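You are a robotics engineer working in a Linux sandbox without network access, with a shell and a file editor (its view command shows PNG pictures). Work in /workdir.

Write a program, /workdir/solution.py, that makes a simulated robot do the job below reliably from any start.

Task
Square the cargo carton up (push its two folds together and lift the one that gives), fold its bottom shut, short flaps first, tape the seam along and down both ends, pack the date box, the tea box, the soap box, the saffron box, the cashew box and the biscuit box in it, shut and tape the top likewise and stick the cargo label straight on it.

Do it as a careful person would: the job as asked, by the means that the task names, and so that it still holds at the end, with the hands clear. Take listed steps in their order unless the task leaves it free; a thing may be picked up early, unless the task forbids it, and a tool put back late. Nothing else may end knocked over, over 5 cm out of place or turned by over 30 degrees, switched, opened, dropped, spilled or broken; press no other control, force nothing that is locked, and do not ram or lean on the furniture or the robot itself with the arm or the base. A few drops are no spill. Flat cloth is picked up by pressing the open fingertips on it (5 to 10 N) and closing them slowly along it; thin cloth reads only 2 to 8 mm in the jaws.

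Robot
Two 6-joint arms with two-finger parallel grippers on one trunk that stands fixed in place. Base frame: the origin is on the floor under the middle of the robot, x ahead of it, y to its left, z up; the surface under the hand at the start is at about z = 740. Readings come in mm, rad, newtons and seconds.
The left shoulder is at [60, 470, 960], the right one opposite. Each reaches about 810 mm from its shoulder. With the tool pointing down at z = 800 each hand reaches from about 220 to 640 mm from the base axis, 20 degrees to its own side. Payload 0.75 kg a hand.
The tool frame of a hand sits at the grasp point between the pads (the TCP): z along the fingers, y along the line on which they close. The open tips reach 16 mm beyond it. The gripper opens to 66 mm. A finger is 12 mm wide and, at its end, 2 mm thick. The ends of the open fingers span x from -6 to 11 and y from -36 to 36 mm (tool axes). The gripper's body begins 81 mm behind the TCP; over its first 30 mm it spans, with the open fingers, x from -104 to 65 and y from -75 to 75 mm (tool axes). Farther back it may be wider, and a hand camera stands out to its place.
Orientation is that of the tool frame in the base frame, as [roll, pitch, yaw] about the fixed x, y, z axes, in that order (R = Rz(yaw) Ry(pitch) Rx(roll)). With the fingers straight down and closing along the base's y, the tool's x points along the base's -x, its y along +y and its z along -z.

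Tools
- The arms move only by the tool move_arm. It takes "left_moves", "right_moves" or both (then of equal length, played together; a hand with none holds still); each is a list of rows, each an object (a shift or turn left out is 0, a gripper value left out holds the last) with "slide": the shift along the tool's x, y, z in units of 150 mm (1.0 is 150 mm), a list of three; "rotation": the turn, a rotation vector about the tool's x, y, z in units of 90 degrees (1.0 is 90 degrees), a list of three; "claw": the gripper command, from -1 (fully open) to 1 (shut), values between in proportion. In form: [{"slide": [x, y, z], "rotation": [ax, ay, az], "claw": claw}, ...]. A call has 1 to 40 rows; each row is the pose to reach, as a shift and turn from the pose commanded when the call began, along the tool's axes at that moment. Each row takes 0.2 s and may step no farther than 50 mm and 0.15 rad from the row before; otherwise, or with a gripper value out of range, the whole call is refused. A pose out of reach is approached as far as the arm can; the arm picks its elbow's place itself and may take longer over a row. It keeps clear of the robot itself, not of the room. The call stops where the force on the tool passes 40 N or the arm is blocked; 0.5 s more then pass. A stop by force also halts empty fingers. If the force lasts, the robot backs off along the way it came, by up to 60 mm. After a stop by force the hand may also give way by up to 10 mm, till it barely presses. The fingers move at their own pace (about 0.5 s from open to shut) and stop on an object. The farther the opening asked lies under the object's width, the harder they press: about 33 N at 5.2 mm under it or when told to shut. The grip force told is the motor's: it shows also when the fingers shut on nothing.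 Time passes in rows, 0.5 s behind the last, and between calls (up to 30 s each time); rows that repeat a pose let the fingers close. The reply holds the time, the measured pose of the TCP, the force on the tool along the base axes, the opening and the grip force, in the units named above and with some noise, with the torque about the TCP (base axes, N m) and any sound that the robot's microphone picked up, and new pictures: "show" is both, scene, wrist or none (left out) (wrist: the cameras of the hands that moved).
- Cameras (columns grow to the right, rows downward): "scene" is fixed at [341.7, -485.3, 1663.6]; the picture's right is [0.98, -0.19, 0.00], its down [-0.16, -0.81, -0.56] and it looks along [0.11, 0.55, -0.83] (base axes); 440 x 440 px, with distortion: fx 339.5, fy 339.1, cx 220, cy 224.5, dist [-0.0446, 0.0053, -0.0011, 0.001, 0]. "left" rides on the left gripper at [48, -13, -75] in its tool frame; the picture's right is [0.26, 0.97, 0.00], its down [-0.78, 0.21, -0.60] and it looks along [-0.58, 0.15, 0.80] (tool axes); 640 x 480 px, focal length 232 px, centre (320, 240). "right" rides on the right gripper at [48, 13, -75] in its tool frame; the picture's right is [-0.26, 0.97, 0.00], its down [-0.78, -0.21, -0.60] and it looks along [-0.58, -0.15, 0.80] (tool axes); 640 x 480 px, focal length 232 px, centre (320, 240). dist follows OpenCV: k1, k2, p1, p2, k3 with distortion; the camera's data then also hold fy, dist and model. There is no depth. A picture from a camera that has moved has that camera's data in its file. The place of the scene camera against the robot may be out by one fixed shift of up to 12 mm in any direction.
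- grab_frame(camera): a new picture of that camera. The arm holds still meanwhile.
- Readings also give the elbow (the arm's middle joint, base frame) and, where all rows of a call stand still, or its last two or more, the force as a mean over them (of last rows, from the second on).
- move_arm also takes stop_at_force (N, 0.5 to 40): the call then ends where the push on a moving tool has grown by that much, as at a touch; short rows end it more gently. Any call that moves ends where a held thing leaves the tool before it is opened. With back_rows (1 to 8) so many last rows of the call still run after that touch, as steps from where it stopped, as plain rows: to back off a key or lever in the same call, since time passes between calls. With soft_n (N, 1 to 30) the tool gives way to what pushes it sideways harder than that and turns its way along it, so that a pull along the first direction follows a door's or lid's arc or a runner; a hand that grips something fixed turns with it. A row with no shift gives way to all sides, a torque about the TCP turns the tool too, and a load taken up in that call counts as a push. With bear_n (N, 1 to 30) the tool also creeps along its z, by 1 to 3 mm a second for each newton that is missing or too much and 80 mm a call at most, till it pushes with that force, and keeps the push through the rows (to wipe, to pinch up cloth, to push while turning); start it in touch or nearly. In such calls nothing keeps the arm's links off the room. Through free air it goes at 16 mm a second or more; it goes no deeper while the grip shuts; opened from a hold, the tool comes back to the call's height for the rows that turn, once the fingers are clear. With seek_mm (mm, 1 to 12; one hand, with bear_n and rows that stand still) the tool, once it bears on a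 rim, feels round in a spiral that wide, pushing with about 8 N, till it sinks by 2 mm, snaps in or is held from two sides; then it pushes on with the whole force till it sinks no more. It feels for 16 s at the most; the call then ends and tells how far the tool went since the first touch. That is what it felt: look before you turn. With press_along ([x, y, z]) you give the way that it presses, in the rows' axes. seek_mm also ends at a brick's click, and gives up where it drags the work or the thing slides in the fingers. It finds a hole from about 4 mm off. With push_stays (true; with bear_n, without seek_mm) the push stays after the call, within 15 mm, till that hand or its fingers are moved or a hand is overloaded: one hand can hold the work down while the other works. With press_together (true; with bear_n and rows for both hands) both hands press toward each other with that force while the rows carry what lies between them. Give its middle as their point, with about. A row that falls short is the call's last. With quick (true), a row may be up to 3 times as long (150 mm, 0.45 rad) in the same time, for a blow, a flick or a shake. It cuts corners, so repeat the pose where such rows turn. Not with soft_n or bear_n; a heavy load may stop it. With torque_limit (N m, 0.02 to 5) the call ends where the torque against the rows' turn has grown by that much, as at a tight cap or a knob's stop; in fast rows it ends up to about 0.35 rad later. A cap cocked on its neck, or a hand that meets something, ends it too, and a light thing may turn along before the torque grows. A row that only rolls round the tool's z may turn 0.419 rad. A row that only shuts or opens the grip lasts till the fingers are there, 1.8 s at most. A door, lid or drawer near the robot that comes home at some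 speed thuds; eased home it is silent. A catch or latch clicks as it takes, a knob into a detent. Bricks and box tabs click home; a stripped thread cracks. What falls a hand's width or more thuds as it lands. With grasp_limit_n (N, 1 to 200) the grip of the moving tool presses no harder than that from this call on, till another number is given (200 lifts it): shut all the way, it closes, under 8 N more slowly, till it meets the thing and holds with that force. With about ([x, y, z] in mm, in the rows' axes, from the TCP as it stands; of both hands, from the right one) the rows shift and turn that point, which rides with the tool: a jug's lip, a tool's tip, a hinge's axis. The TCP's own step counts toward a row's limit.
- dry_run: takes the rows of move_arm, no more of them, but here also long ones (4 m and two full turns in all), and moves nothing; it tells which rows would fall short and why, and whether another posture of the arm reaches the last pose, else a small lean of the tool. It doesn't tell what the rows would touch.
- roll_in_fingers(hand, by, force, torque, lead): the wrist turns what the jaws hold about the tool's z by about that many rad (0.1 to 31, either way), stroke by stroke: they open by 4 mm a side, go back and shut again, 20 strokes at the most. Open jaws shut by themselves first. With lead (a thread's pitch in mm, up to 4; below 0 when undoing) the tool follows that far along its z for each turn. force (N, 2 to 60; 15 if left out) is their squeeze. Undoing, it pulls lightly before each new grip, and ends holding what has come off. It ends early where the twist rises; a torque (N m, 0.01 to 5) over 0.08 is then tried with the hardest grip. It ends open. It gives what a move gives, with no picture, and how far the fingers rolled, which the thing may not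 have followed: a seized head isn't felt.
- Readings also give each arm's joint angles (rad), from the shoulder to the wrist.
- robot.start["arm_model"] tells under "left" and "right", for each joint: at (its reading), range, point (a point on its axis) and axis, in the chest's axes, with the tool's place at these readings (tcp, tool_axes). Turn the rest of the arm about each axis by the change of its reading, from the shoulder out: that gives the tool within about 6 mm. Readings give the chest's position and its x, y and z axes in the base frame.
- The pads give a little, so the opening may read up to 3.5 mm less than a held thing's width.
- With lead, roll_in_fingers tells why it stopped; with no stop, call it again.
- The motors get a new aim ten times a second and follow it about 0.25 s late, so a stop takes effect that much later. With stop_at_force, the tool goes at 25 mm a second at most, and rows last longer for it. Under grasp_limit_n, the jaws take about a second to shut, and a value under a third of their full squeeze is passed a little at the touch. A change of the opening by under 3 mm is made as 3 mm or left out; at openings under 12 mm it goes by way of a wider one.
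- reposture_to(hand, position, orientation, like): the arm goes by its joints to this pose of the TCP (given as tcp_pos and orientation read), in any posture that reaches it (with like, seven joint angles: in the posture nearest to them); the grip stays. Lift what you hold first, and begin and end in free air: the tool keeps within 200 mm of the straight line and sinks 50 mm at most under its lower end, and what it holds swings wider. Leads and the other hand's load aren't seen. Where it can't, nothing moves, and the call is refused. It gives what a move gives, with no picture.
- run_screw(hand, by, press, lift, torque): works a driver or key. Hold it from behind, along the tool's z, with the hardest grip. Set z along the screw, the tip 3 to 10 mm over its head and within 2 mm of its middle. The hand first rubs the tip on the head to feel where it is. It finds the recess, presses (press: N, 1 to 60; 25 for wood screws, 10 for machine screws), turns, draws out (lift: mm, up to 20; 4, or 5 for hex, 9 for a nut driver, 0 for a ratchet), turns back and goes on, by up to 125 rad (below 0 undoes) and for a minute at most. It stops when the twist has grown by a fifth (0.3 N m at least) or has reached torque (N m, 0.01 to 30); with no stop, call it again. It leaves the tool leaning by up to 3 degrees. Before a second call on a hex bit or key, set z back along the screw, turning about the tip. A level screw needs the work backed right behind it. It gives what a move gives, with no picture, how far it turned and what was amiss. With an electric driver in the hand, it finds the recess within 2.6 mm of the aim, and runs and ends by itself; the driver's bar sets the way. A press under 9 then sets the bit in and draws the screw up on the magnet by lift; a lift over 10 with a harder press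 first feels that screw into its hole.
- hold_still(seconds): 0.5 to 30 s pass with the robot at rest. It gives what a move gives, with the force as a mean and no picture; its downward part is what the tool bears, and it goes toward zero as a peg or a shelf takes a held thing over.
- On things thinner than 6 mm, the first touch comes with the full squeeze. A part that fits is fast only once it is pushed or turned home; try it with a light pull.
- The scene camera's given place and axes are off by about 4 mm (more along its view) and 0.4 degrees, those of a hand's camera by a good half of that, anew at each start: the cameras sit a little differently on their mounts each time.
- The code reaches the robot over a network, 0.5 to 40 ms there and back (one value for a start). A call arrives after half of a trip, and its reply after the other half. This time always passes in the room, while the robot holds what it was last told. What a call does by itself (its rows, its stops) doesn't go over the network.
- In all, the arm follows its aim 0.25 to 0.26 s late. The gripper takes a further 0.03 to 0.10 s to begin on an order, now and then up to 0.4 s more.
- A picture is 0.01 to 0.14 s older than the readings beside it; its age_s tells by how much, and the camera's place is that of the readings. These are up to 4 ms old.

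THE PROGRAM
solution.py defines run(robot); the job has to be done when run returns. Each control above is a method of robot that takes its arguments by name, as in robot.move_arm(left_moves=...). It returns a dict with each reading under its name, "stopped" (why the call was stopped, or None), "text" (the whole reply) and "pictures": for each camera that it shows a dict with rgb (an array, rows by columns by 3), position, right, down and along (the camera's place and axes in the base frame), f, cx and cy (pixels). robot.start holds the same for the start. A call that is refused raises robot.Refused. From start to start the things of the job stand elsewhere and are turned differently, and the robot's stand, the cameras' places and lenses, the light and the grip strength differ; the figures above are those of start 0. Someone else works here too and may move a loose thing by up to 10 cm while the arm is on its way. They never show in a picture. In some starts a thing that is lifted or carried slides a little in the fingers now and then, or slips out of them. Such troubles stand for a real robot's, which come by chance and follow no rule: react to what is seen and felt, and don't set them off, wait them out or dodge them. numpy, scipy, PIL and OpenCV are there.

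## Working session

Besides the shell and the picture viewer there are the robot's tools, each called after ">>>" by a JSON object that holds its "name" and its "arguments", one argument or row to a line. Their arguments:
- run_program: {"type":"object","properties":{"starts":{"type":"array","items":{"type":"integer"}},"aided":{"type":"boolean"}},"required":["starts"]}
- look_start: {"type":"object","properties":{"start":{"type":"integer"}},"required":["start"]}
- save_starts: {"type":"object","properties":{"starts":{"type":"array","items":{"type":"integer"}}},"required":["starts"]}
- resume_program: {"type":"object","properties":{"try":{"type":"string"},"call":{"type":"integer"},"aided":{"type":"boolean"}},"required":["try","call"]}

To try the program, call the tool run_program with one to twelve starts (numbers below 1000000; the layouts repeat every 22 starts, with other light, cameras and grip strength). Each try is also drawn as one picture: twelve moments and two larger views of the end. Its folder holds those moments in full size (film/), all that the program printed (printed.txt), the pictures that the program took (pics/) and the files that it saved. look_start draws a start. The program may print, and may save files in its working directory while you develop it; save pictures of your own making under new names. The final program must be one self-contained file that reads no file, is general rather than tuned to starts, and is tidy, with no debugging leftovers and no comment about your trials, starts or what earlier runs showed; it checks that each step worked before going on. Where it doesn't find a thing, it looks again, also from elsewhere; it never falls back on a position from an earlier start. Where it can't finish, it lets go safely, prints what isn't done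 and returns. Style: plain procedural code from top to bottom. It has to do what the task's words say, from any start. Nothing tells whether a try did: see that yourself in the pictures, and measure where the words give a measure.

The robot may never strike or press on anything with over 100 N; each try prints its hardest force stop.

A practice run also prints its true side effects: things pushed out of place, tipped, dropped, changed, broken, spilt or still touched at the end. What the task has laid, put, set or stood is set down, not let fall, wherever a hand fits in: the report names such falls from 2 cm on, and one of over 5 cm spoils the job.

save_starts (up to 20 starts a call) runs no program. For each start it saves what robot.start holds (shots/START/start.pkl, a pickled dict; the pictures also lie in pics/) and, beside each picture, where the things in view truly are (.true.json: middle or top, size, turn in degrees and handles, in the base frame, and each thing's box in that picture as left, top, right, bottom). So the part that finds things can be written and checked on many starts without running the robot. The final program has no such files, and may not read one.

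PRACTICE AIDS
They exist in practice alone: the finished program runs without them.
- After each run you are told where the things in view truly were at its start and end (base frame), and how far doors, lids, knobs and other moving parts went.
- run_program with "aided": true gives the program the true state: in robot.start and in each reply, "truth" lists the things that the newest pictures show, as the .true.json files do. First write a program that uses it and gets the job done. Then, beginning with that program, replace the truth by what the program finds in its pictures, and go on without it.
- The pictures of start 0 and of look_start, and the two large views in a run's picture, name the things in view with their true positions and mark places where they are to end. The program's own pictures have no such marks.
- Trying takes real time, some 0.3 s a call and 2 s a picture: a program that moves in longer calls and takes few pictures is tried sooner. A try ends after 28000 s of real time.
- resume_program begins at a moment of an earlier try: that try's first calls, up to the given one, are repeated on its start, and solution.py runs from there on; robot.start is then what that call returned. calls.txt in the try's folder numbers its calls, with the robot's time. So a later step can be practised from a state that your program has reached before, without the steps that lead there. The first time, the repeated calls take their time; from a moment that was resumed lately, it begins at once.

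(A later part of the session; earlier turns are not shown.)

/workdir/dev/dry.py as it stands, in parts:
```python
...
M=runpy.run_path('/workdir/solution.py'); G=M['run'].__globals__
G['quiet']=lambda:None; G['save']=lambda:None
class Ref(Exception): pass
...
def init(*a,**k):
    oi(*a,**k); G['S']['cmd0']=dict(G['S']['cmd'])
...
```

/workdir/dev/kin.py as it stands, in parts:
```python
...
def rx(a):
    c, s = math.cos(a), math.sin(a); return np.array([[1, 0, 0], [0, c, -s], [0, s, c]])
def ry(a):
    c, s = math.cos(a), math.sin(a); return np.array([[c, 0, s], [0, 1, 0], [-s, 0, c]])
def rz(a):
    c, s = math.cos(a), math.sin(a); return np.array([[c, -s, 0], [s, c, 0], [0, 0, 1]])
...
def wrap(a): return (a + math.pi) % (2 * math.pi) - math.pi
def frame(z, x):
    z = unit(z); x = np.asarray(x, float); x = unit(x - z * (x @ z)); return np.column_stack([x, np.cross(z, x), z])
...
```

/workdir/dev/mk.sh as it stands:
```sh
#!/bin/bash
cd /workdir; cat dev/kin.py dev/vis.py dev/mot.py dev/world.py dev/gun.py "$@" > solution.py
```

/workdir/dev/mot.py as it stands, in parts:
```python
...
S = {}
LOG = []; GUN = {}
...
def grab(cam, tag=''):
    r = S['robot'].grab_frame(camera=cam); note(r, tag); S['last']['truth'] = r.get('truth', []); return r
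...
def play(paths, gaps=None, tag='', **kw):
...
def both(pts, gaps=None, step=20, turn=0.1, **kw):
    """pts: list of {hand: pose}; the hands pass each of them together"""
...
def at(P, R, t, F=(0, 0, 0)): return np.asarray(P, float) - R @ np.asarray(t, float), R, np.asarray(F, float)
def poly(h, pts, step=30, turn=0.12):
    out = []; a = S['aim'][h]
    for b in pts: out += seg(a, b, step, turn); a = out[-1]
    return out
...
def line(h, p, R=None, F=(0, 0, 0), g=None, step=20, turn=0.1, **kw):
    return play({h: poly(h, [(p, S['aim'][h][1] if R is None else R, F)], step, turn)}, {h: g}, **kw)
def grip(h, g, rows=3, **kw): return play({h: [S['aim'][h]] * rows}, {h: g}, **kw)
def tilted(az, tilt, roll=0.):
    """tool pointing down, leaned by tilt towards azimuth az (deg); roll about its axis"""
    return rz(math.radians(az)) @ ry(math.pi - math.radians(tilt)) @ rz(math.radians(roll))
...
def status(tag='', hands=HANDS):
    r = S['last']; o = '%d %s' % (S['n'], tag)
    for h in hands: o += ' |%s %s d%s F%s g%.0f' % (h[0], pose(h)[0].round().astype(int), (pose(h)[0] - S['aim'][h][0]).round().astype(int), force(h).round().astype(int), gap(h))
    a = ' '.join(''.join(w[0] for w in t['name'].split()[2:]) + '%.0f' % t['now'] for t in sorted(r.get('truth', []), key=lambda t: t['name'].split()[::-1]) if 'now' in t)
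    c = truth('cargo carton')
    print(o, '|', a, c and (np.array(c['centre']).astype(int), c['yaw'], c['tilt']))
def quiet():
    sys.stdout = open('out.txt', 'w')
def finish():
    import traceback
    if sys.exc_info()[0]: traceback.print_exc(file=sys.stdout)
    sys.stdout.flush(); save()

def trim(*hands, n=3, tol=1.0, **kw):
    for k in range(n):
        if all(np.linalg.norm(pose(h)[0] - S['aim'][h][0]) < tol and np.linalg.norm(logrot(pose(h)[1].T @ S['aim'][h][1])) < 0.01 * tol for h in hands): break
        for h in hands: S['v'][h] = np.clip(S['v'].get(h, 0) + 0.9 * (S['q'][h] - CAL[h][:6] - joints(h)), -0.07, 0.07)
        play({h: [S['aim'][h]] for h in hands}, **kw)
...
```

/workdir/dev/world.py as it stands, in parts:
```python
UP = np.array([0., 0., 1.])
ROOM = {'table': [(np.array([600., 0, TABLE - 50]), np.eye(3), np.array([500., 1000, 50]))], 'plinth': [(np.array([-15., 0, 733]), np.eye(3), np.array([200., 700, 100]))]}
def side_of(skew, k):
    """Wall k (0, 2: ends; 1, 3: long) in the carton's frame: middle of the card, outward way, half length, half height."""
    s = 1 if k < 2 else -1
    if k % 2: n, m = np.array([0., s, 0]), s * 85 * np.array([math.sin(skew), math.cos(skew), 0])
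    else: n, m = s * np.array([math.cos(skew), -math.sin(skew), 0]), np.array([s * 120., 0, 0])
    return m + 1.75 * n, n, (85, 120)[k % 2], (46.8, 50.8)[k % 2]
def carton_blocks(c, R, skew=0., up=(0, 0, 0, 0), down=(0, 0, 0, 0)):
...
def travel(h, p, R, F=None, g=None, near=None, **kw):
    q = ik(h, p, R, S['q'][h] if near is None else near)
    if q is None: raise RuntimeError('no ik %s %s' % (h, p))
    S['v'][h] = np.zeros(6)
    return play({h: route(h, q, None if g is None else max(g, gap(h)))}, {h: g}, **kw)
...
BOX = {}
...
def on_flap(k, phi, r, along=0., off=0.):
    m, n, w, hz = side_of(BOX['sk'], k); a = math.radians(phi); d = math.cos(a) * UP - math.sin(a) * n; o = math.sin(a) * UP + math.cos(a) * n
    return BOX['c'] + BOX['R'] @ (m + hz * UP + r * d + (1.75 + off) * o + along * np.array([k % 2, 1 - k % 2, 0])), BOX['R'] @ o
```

```bash
cd /workdir; cat > dev/steps.py <<'E'
def lean(a, b, roll=0.):
    """Tool whose top leans a degrees to the carton's +x and b degrees to its +y; at roll 0 the tool's x runs along the carton's."""
    z = rx(-math.radians(b)) @ ry(math.radians(a)) @ -UP
    return BOX['R'] @ rx(-math.radians(b)) @ ry(math.radians(a)) @ np.diag([1., -1, -1]) @ rz(math.radians(roll))
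def local(x, y, z): return BOX['c'] + BOX['R'] @ [x, y, 52.5 + z]
def truth_box(end='bottom'):
    T = {}
    for e in LOG[-4:] + [S['last']]: T.update({t['name'][13:]: t for t in e.get('truth', []) if t['name'].startswith('cargo carton')})
    w = [n for n in T if n.endswith('wall')][0]; th = T[w]['now'] if 'back' not in w else 180 - T[w]['now']
    sk = math.radians(90 - th) * (1 if end == 'bottom' else -1); ins = T.get('inside'); ref = T.get('') or T.get('back wall')
    a = math.radians((T.get('') or ins)['yaw']); a += math.pi * round(wrap(math.atan2(BOX['R'][1, 0], BOX['R'][0, 0]) - a) / math.pi); B = rz(a)
    o = np.array(ref['centre']); k = 1 if (o - BOX['c']) @ B[:, 1] > 0 else 3
    BOX.update(c=o - B @ side_of(sk, k)[0], R=B, sk=sk); ROOM['carton'] = carton_blocks(BOX['c'], B, sk, np.radians(BOX.get('up', [0, 0, 0, 0])))
    print('carton', BOX['c'], '%.1f %.1f' % (math.degrees(a), math.degrees(sk)))
def see(end='bottom'):
    grab('scene', 'f')
    if 'DRY' in globals(): ROOM['carton'] = carton_blocks(BOX['c'], BOX['R'], 0, np.radians(BOX.get('up', [0, 0, 0, 0])))
    else: truth_box(end)
def short_way(th):
    """Radius at which a tip presses a short flap: an arc at first, then straight down."""
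    return float(np.interp(th, [50, 70, 90], [62, 52, 48]))
def left_short(th, F=0., off=0.):
    P, o = on_flap(0, th, short_way(th), 12, off); return at(P, lean(46, 0), [-2, 0, 16], -F * o)
def right_short(th, lam, w, F=0., off=0., y=-52):
    P, o = on_flap(2, th, short_way(th), y, off); return at(P, lean(-8, lam), [2, -w / 2 - 1, 16], -F * o)
def left_long(ps, F=0., off=0.):
    P, o = on_flap(3, ps, 68, 78, off); return at(P, lean(46, -8), [4, 0, 16], -F * o)
def right_long(ps, F=0., off=0.):
    P, o = on_flap(1, ps, 68, -10, off); return at(P, lean(-10, 42, 90), [-2, 0, 16], -F * o)
def close_flaps():
    travel('left', *left_short(0, off=25), g=0); travel('right', *right_short(0, 35, 66, off=25), g=66)
    trim('left', 'right', n=2, show='both', tag='f'); status()
    for a, b in ((0, 30), (40, 60), (70, 97)):
        both([{'left': left_short(th, min(th / 3, 8)), 'right': right_short(th, np.interp(th, [20, 80], [35, 18]), 66, min(th / 3, 8))} for th in np.linspace(a, b, 4)], step=6, show='both', tag='f'); status('%d' % b)
    for lam, w in ((30, 66), (38, 54), (43, 42), (48, 32)):
        both([{'right': right_short(97, lam, w, 8)}], {'right': w}, turn=0.04, show='both', tag='f'); status('%d' % lam)
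    p, R, F = S['aim']['left']; q = left_long(45, off=25)
    play({'left': poly('left', [(p + [0, 0, 30], R), (p + [0, 0, 90], R), (q[0] + [0, 0, 25], q[1]), q, left_long(45, 3), left_long(55, 6)], 12)}, show='both', tag='f'); status('took')
    p, R, F = S['aim']['right']
    play({'right': poly('right', [(p - R[:, 2] * 40, R), (p - R[:, 2] * 75 + [0, 0, 25], R)], 10)}, {'right': 50}, show='scene', tag='f'); status('out')
    play({'left': poly('left', [left_long(ps, np.interp(ps, [75, 90], [7, 14])) for ps in (65, 75, 85, 90)], 6)}, show='scene', tag='f'); status('down')
    BOX['up'] = [90, 0, 90, 90]; see()
    travel('right', *right_long(0, off=25), g=0); trim('right', n=1)
    for a, b in ((0, 30), (45, 90)):
        play({'right': poly('right', [right_long(ps, min(3 + ps / 4, 9)) for ps in np.linspace(a, b, 4)], 6)}, show='both', tag='f'); status('%d' % b)
    for w, b in ((16, -12), (30, -10), (42, -8), (42, 0)):
        line('left', *at(local(78, -18 if b else -21, 0), lean(46, b), [4, w / 2, 16], [0, 0, -14 if b else -17]), g=w)
    status('spread'); line('right', S['aim']['right'][0] + BOX['R'] @ [0, 50, 70], show='both', tag='f'); status('held')
E
cat > dev/e26.py <<'E'
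def run(robot):
    init(robot,('029',36)); quiet()
    try:
        R0=rz(math.radians(-18))@frame([1,0,0],[0,1,0])
        def hold(c,K,out=0): return at(c+K@([-112,-7,86.5]-out*R0[:,2]),K@R0,[2,0,0])
        travel('right',[380,-330,1050],tilted(20,20,0))
        K=rz(math.radians(57))@ry(math.radians(90)); c=np.array([385-18,-30+12,876.])
        line('left',*hold(c+[0,0,35],K),step=10); line('left',*hold(c-[0,0,14],K),step=6)
        grip('left',36,4); line('left',*hold(c,K,55))
        BOX.update(c=c,R=rz(math.radians(148)),sk=0.,up=[0,0,0,0]); see()
        close_flaps()
    finally: finish()
E
sed -i 's#dev/gun.py#dev/gun.py dev/steps.py#' dev/mk.sh; sed -i "s/^G\['quiet'\]=lambda:None;/G['DRY']=1; G['quiet']=lambda:None;/" dev/dry.py; dev/mk.sh dev/e26.py; python3 dev/dry.py 18 -v | grep -v '^[0-9]' | tail -50
```

```text
  dry 37 right 7 [ 26. -14. 110.  -4.  62.   5.] min q4 60
  dry 38 left 5 [50. 28. 58.  1. 75. 20.] min q4 71
  dry 39 left 9 [50. 28. 67.  0. 66. 21.] min q4 66
  dry 40 left 4 [50. 28. 67.  0. 66. 21.] min q4 66
  dry 41 left 4 [50. 24. 61.  0. 76. 21.] min q4 68
  dry 43 left 21 [ 81.   1. 114. -46.  44.  83.] min q4 42
  dry 44 right 11 [38. 42. 42. 19. 65. 63.] min q4 62
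  dry 45 left 11 [ 73.   8. 106. -44.  40.  77.] min q4 40
  dry 45 right 11 [47. 39. 48. 16. 63. 69.] min q4 60
  dry 46 left 8 [ 72.  13. 106. -46.  36.  79.] min q4 36
  dry 46 right 8 [48. 48. 36. 11. 75. 75.] min q4 65
Traceback (most recent call last):
  File "/workdir/solution.py", line 534, in run
    close_flaps()
    ~~~~~~~~~~~^^
  File "/workdir/solution.py", line 509, in close_flaps
    both([{'left': left_short(th, min(th / 3, 8)), 'right': right_short(th, np.interp(th, [20, 80], [35, 18]), 66, min(th / 3, 8))} for th in np.linspace(a, b, 4)], step=6, show='both', tag='f'); status('%d' % b)
    ~~~~^^^^^^^^^^^^^^^^^^^^^^^^^^^^^^^^^^^^^^^^^^^^^^^^^^^^^^^^^^^^^^^^^^^^^^^^^^^^^^^^^^^^^^^^^^^^^^^^^^^^^^^^^^^^^^^^^^^^^^^^^^^^^^^^^^^^^^^^^^^^^^^^^^^^^^^^^^^^^^^^^^^^^^^^^^^^^^^^^^^^^^^^^^
  File "/workdir/solution.py", line 268, in both
    return play(paths, gaps, **kw)
  File "/workdir/solution.py", line 237, in play
    if q is None: raise RuntimeError('UNREACHABLE %s %s %d %s' % (h, tag, i, aim[0]))
                  ^^^^^^^^^^^^^^^^^^^^^^^^^^^^^^^^^^^^^^^^^^^^^^^^^^^^^^^^^^^^^^^^^^^
RuntimeError: UNREACHABLE right f 3 [474.4   8.5 959.5]Traceback (most recent call last):
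  File "/workdir/dev/dry.py", line 51, in <module>
    M['run'](Fake())
    ~~~~~~~~^^^^^^^^
  File "/workdir/solution.py", line 534, in run
    close_flaps()
    ~~~~~~~~~~~^^
  File "/workdir/solution.py", line 509, in close_flaps
    both([{'left': left_short(th, min(th / 3, 8)), 'right': right_short(th, np.interp(th, [20, 80], [35, 18]), 66, min(th / 3, 8))} for th in np.linspace(a, b, 4)], step=6, show='both', tag='f'); status('%d' % b)
    ~~~~^^^^^^^^^^^^^^^^^^^^^^^^^^^^^^^^^^^^^^^^^^^^^^^^^^^^^^^^^^^^^^^^^^^^^^^^^^^^^^^^^^^^^^^^^^^^^^^^^^^^^^^^^^^^^^^^^^^^^^^^^^^^^^^^^^^^^^^^^^^^^^^^^^^^^^^^^^^^^^^^^^^^^^^^^^^^^^^^^^^^^^^^^^
  File "/workdir/solution.py", line 268, in both
    return play(paths, gaps, **kw)
  File "/workdir/solution.py", line 237, in play
    if q is None: raise RuntimeError('UNREACHABLE %s %s %d %s' % (h, tag, i, aim[0]))
                  ^^^^^^^^^^^^^^^^^^^^^^^^^^^^^^^^^^^^^^^^^^^^^^^^^^^^^^^^^^^^^^^^^^^
RuntimeError: UNREACHABLE right f 3 [474.4   8.5 959.5]
```

```bash
cd /workdir; ls; ls dev; wc -l dev/*.py
```

```text
dev
m1.png
m2.png
pics
runs
shots
solution.py
start0
v.png
cal.pkl
cal_free.pkl
camerr.py
dry.py
e1.py
e10.py
e11.py
e12.py
e13.py
e14.py
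e15.py
e16.py
e17.py
e18.py
e19.py
e2.py
e20.py
e21.py
e22.py
e23.py
e24.py
e25.py
e26.py
e3.py
e4.py
e5.py
e6.py
e7.py
e8.py
e9.py
gun.py
kin.py
lib0.py
mk.sh
mont.py
mot.py
o.sh
off.py
steps.py
t.py
t2.py
tpl.pkl
truecam.py
up.py
vis.py
world.py
   21 dev/camerr.py
   51 dev/dry.py
   26 dev/e1.py
   12 dev/e10.py
   20 dev/e11.py
   19 dev/e12.py
   12 dev/e13.py
   17 dev/e14.py
   13 dev/e15.py
   17 dev/e16.py
   15 dev/e17.py
   25 dev/e18.py
   20 dev/e19.py
   25 dev/e2.py
   15 dev/e20.py
    7 dev/e21.py
   13 dev/e22.py
   11 dev/e23.py
   33 dev/e24.py
   22 dev/e25.py
   12 dev/e26.py
   26 dev/e3.py
   11 dev/e4.py
   20 dev/e5.py
   20 dev/e6.py
   14 dev/e7.py
   18 dev/e8.py
   14 dev/e9.py
   43 dev/gun.py
   50 dev/kin.py
   29 dev/lib0.py
   23 dev/mont.py
  168 dev/mot.py
   15 dev/off.py
   48 dev/steps.py
   51 dev/t.py
   10 dev/t2.py
   77 dev/truecam.py
   20 dev/up.py
  128 dev/vis.py
   86 dev/world.py
 1277 total
```

```bash
cd /workdir/dev; cat kin.py mot.py
```

```text
import math
import numpy as np
from scipy.spatial.transform import Rotation as Rot
HANDS = ('left', 'right')
SIDE = {'left': -1.0, 'right': 1.0}
SHOULDER = {'left': np.array([60., 470., 960.]), 'right': np.array([60., -470., 960.])}
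UPPER = np.array([59.55, 0., 300.]); FORE = 300.0; HAND = 199.7
LIMITS = np.array([[-3.05, 3.05], [-1.81, 1.22], [0.2, 3.1], [-3.05, 3.05], [-1.83, 2.19], [-3.05, 3.05]])
def unit(v):
    v = np.asarray(v, float); return v / np.linalg.norm(v)
def rx(a):
    c, s = math.cos(a), math.sin(a); return np.array([[1, 0, 0], [0, c, -s], [0, s, c]])
def ry(a):
    c, s = math.cos(a), math.sin(a); return np.array([[c, 0, s], [0, 1, 0], [-s, 0, c]])
def rz(a):
    c, s = math.cos(a), math.sin(a); return np.array([[c, -s, 0], [s, c, 0], [0, 0, 1]])
def rotvec(v): return Rot.from_rotvec(v).as_matrix()
def logrot(R): return Rot.from_matrix(R).as_rotvec()
def rpy(o): return Rot.from_euler('xyz', o).as_matrix()
def wrap(a): return (a + math.pi) % (2 * math.pi) - math.pi
def frame(z, x):
    z = unit(z); x = np.asarray(x, float); x = unit(x - z * (x @ z)); return np.column_stack([x, np.cross(z, x), z])
def chain(h, q):
    s = SIDE[h]; A = rz(s * q[0]); e = SHOULDER[h] + A @ ry(q[1]) @ UPPER
    B = A @ ry(q[1] + q[2]); w = e + B[:, 2] * FORE
    R = B @ rz(s * q[3]) @ ry(q[4]) @ rz(s * q[5])
    return e, w, w + R[:, 2] * HAND, R
def fk(h, q): return chain(h, q)[2:]
def ik_all(h, p, R):
    s = SIDE[h]; w = np.asarray(p, float) - R[:, 2] * HAND - SHOULDER[h]
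    a = np.linalg.norm(UPPER); d = np.linalg.norm(w)
    c = (d * d - a * a - FORE ** 2) / (2 * a * FORE)
    if abs(c) > 1: return []
    bend = math.acos(c); off = math.atan2(UPPER[0], UPPER[2])
    lean = math.atan2(math.hypot(w[0], w[1]), w[2]) - math.atan2(FORE * math.sin(bend), a + FORE * c)
    q0, q1, q2 = s * math.atan2(w[1], w[0]), lean - off, bend + off
    M = (rz(s * q0) @ ry(q1 + q2)).T @ R; out = []
    for f in (1, -1):
        q = np.array([q0, q1, q2, s * math.atan2(f * M[1, 2], f * M[0, 2]), f * math.acos(max(-1, min(1, M[2, 2]))), s * math.atan2(f * M[2, 1], -f * M[2, 0])])
        if np.all(q >= LIMITS[:, 0]) and np.all(q <= LIMITS[:, 1]): out.append(q)
    return out
def ik(h, p, R, near=None):
    qs = ik_all(h, p, R)
    if not qs: return None
    if near is None: near = np.array([0, 0, 0, 0, 1, 0])
    return min(qs, key=lambda q: np.abs(q - near)[3:].sum())
def jacobian(h, q):
    s = SIDE[h]; e, w, p, R = chain(h, q); A = rz(s * q[0]); B = A @ ry(q[1] + q[2])
    axes = [s * A[:, 2], A[:, 1], A[:, 1], s * B[:, 2], (B @ rz(s * q[3]))[:, 1], s * R[:, 2]]
    return np.column_stack([np.r_[np.cross(a, p - o) / 1000, a] for a, o in zip(axes, (SHOULDER[h], SHOULDER[h], e, w, w, w))])
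import pickle, time, sys
from PIL import Image
np.set_printoptions(precision=1, suppress=True, linewidth=200)
S = {}
LOG = []; GUN = {}
STIFF = np.array([90., 250., 220., 70., 70., 30.])
def joints(h, r=None):
    return np.delete(np.array((r or S['last'])[h + '_joint angles'], float), 2)
def read_pose(h):
    r = S['last']; return np.array(r[h + '_tcp_pos'], float), rpy(r[h + '_orientation'])
def pose(h): return true_pose(h, joints(h), *read_pose(h))
def force(h): return np.array(S['last'][h + '_wrist_force'], float)
def gap(h): return S['last'][h + '_finger_gap']
def resync(h):
    S['cmd'][h] = read_pose(h); S['aim'][h] = pose(h) + (np.zeros(3),); S['q'][h] = joints(h) + CAL[h][:6]; S['v'][h] = np.zeros(6)
def init(robot, resume=None):
    S.update(robot=robot, last=robot.start, n=0, cmd={}, aim={}, q={}, v={})
    if resume:
        import glob
        L = pickle.load(open(glob.glob('/workdir/runs/%s*/log.pkl' % resume[0])[0], 'rb')); e = [e for e in L if e['n'] == resume[1]][-1]
        for k in ('cmd', 'aim', 'q', 'n', 'v'): S[k] = e[k]
        CAL.update(e['cal']); GUN.update(e.get('gun', {})); LOAD.update(e.get('load', {}))
        S['last'] = [x for x in L if x['n'] <= resume[1] and 'clock' in x][-1]
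        return
    C = pickle.load(open('/workdir/dev/cal.pkl', 'rb')).get(tuple(robot.start['left_tcp_pos']))
    if C: CAL.update(C)
    for h in HANDS: resync(h)
    S['n'] = -1; note(robot.start, 'start')
def note(r, tag=''):
    S['n'] += 1
    e = {k: v for k, v in r.items() if k != 'pictures'}
    e['cams'] = {c: dict(p) for c, p in r.get('pictures', {}).items()}
    for k in ('cmd', 'aim', 'q', 'v'): e[k] = dict(S[k])
    e['n'] = S['n']; e['tag'] = tag; e['cal'] = dict(CAL); e['gun'] = dict(GUN); e['load'] = dict(LOAD)
    if 'clock' not in e:
        for h in HANDS: e[h + '_joint angles'] = S['last'][h + '_joint angles']
    LOG.append(e)
def save():
    pickle.dump(LOG, open('log.pkl', 'wb'))
def grab(cam, tag=''):
    r = S['robot'].grab_frame(camera=cam); note(r, tag); S['last']['truth'] = r.get('truth', []); return r
STD = ('mean force', 'stops so far', 'stopped in row', 'tcp_pos', 'orientation', 'wrist_force', 'moment', 'finger_gap', 'finger_force', 'joint angles', 'elbow', 'joints allow', 'chest', 'clock')
def claw_for(mm): return float(np.clip(1 - mm / 33.0, -1, 1))
LOAD = {}
def feed(h, q, aim):
    w = np.r_[aim[2] if len(aim) > 2 else np.zeros(3), 0, 0, 0]
    if h in LOAD:
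        f = np.array([0, 0, LOAD[h][1]]); w = w + np.r_[f, np.cross(aim[1] @ LOAD[h][0] / 1000, f)]
    return jacobian(h, q).T @ w / STIFF
def play(paths, gaps=None, tag='', **kw):
    n = max(len(v) for v in paths.values()); gaps = gaps or {}
    for a in range(0, n, 40):
        args = {}
        for h, path in paths.items():
            p0, R0 = S['cmd'][h]; rows = []
            for i in range(a, min(n, a + 40)):
                aim = path[min(i, len(path) - 1)]
                q = aim[3] if len(aim) > 3 else ik(h, *aim[:2], S['q'][h]); aim = aim[:3]
                if q is None: raise RuntimeError('UNREACHABLE %s %s %d %s' % (h, tag, i, aim[0]))
                if np.abs(q - S['q'][h]).max() > 0.5: print('JUMP', h, tag, i, np.degrees(q), np.degrees(S['q'][h]))
                S['q'][h] = q; p, R = fk(h, q - CAL[h][:6] + S['v'].get(h, 0) + feed(h, q, aim))
                row = {'slide': list(R0.T @ (p - p0) / 150), 'rotation': list(logrot(R0.T @ R) / (math.pi / 2))}
                if gaps.get(h) is not None: row['claw'] = claw_for(gaps[h])
                rows.append(row)
            args[h + '_moves'] = rows; S['cmd'][h] = (p, R); S['aim'][h] = aim
        k = dict(kw)
        if a + 40 < n: k.pop('show', None)
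        r = S['last'] = S['robot'].move_arm(**args, **k)
        extra = [l for l in r['text'].split('\n') if l and not any(s in l for s in STD)]
        if r['stopped'] or any('out of reach' in l for l in extra) or 'bear_n' in kw or 'soft_n' in kw:
            for h in paths: resync(h)
        note(r, tag)
        if extra or r['stopped']: print(S['n'], tag, '!!', r['stopped'], extra)
        if r['stopped']: break
    return r
def seg(a, b, step=30, turn=0.12):
    (p0, R0), (p, R) = a[:2], b[:2]; p = np.array(p, float); rv = logrot(R0.T @ R)
    f0, f = (np.array(x[2], float) if len(x) > 2 else np.zeros(3) for x in (a, b))
    n = max(1, int(math.ceil(max(np.linalg.norm(p - p0) / step, np.linalg.norm(rv) / turn, np.linalg.norm(f - f0) / 2))))
    return [(p0 + (p - p0) * i / n, R0 @ rotvec(rv * i / n), f0 + (f - f0) * i / n) for i in range(1, n + 1)]
def both(pts, gaps=None, step=20, turn=0.1, **kw):
    """pts: list of {hand: pose}; the hands pass each of them together"""
    cur = {h: S['aim'][h] for h in pts[0]}; paths = {h: [] for h in cur}
    for w in pts:
        w = {**cur, **w}; n = max(len(seg(cur[h], w[h], step, turn)) for h in cur)
        for h in cur:
            (p0, R0), (p, R) = cur[h][:2], w[h][:2]; f0, f = (np.array(x[2], float) if len(x) > 2 else np.zeros(3) for x in (cur[h], w[h])); rv = logrot(R0.T @ R)
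            paths[h] += [(p0 + (p - p0) * i / n, R0 @ rotvec(rv * i / n), f0 + (f - f0) * i / n) for i in range(1, n + 1)]
        cur = w
    return play(paths, gaps, **kw)
def at(P, R, t, F=(0, 0, 0)): return np.asarray(P, float) - R @ np.asarray(t, float), R, np.asarray(F, float)
def poly(h, pts, step=30, turn=0.12):
    out = []; a = S['aim'][h]
    for b in pts: out += seg(a, b, step, turn); a = out[-1]
    return out
def jline(h, q0, q1, step=35, turn=0.13):
    n = 1
    while True:
        qs = [q0 + (q1 - q0) * i / n for i in range(n + 1)]; path = [fk(h, q) for q in qs]
        if all(np.linalg.norm(b[0] - a[0]) <= step and np.linalg.norm(logrot(a[1].T @ b[1])) <= turn for a, b in zip(path, path[1:])) and np.abs(q1 - q0).max() / n < 0.2:
            return [(p, R, np.zeros(3), q) for (p, R), q in zip(path, qs)][1:]
        n += 1
def jpath(h, p, R, step=35, turn=0.13, near=None):
    q0 = S['q'][h]; q1 = ik(h, p, R, q0 if near is None else near); way = [q0, q1]
    if q1 is None: raise RuntimeError('no ik %s %s' % (h, p))
    b0, b1 = q0[4] - CAL[h][4], q1[4] - CAL[h][4]
    if b0 * b1 < 0:
        a, b = (q0 + (q1 - q0) * np.clip((b0 - np.sign(b0) * e) / (b0 - b1), 0, 1) for e in (0.17, -0.17))
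        a[[3, 5]] = b[[3, 5]] = q0[[3, 5]] + (q1 - q0)[[3, 5]] * max(abs(b0) - 0.17, 1e-6) / (max(abs(b0) - 0.17, 1e-6) + max(abs(b1) - 0.17, 1e-6))
        m = (a + b) / 2; m[4] = CAL[h][4]; e = np.sign(b0) * 0.06 * np.eye(6)[4]
        way = [q0, a, m + e, m - e, b, q1]
    return [x for a, b in zip(way, way[1:]) for x in jline(h, a, b, step, turn)]
def goto(h, p, R, F=None, g=None, near=None, **kw): return play({h: jpath(h, np.array(p, float), R, near=near)}, {h: g}, **kw)
def line(h, p, R=None, F=(0, 0, 0), g=None, step=20, turn=0.1, **kw):
    return play({h: poly(h, [(p, S['aim'][h][1] if R is None else R, F)], step, turn)}, {h: g}, **kw)
def grip(h, g, rows=3, **kw): return play({h: [S['aim'][h]] * rows}, {h: g}, **kw)
def tilted(az, tilt, roll=0.):
    """tool pointing down, leaned by tilt towards azimuth az (deg); roll about its axis"""
    return rz(math.radians(az)) @ ry(math.pi - math.radians(tilt)) @ rz(math.radians(roll))
def aim_cam(h, eye, target, roll, d=(-0.12, 0, 1)):
    m = np.array([48., 13 * SIDE[h], -75.]); eye = np.array(eye, float); z = unit(np.asarray(target, float) - eye)
    R = frame(z, [0, 0, -1] if abs(z[2]) < 0.9 else [-1, 0, 0]) @ rz(math.radians(roll)) @ frame(unit(d), [1, 0, 0]).T
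    return eye - R @ m, R
def truth(name, r=None):
    for t in (r or S['last']).get('truth', []):
        if t['name'] == name: return t
def status(tag='', hands=HANDS):
    r = S['last']; o = '%d %s' % (S['n'], tag)
    for h in hands: o += ' |%s %s d%s F%s g%.0f' % (h[0], pose(h)[0].round().astype(int), (pose(h)[0] - S['aim'][h][0]).round().astype(int), force(h).round().astype(int), gap(h))
    a = ' '.join(''.join(w[0] for w in t['name'].split()[2:]) + '%.0f' % t['now'] for t in sorted(r.get('truth', []), key=lambda t: t['name'].split()[::-1]) if 'now' in t)
    c = truth('cargo carton')
    print(o, '|', a, c and (np.array(c['centre']).astype(int), c['yaw'], c['tilt']))
def quiet():
    sys.stdout = open('out.txt', 'w')
def finish():
    import traceback
    if sys.exc_info()[0]: traceback.print_exc(file=sys.stdout)
    sys.stdout.flush(); save()

def trim(*hands, n=3, tol=1.0, **kw):
    for k in range(n):
        if all(np.linalg.norm(pose(h)[0] - S['aim'][h][0]) < tol and np.linalg.norm(logrot(pose(h)[1].T @ S['aim'][h][1])) < 0.01 * tol for h in hands): break
        for h in hands: S['v'][h] = np.clip(S['v'].get(h, 0) + 0.9 * (S['q'][h] - CAL[h][:6] - joints(h)), -0.07, 0.07)
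        play({h: [S['aim'][h]] for h in hands}, **kw)
def swing(h, p, R, near=None, tag=''):
    q = ik(h, p, R, S['q'][h] if near is None else near)
    if q is None: raise RuntimeError('no ik %s %s' % (h, p))
    pc, Rc = fk(h, q - CAL[h][:6] + feed(h, q, (p, R)))
    r = S['last'] = S['robot'].reposture_to(hand=h, position=list(pc), orientation=list(Rot.from_matrix(Rc).as_euler('xyz')), like=list(np.insert(q - CAL[h][:6], 2, 0)))
    S['cmd'][h] = (pc, Rc); S['aim'][h] = (np.array(p, float), R, np.zeros(3)); S['q'][h] = q; S['v'][h] = np.zeros(6); note(r, tag)
    extra = [l for l in r['text'].split('\n') if l and not any(s in l for s in STD)]
    if extra or r['stopped']: print(S['n'], tag, '!!', r['stopped'], extra)
    return r
def look(h, eye, target, tag='look', floor=775):
    c = []
    for d in ((-0.2, 0, 1),):
      for roll in range(-180, 180, 15):
        p, R = aim_cam(h, eye, target, roll, d=d); q = ik(h, p, R, S['q'][h])
        if q is None or abs(q[4]) < 0.25 or np.abs(q[3:]).max() > 2.9: continue
        if min((p + R @ np.array(t))[2] for t in ([0, 36, 16], [0, -36, 16], [-115, 0, -85], [0, 77, -81], [0, -77, -81], [65, 0, -68])) < floor: continue
        c.append((np.abs(q - S['q'][h]).sum() + 3 * (q[4] * S['q'][h][4] < 0), p, R, q))
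    for s, p, R, q in sorted(c, key=lambda x: x[0])[:6]:
        try:
            if q[4] * S['q'][h][4] > 0: goto(h, p, R)
            else: swing(h, p, R)
            return grab(h, tag)
        except S['robot'].Refused as e: print('refused', e)
    print('no look', eye)
```

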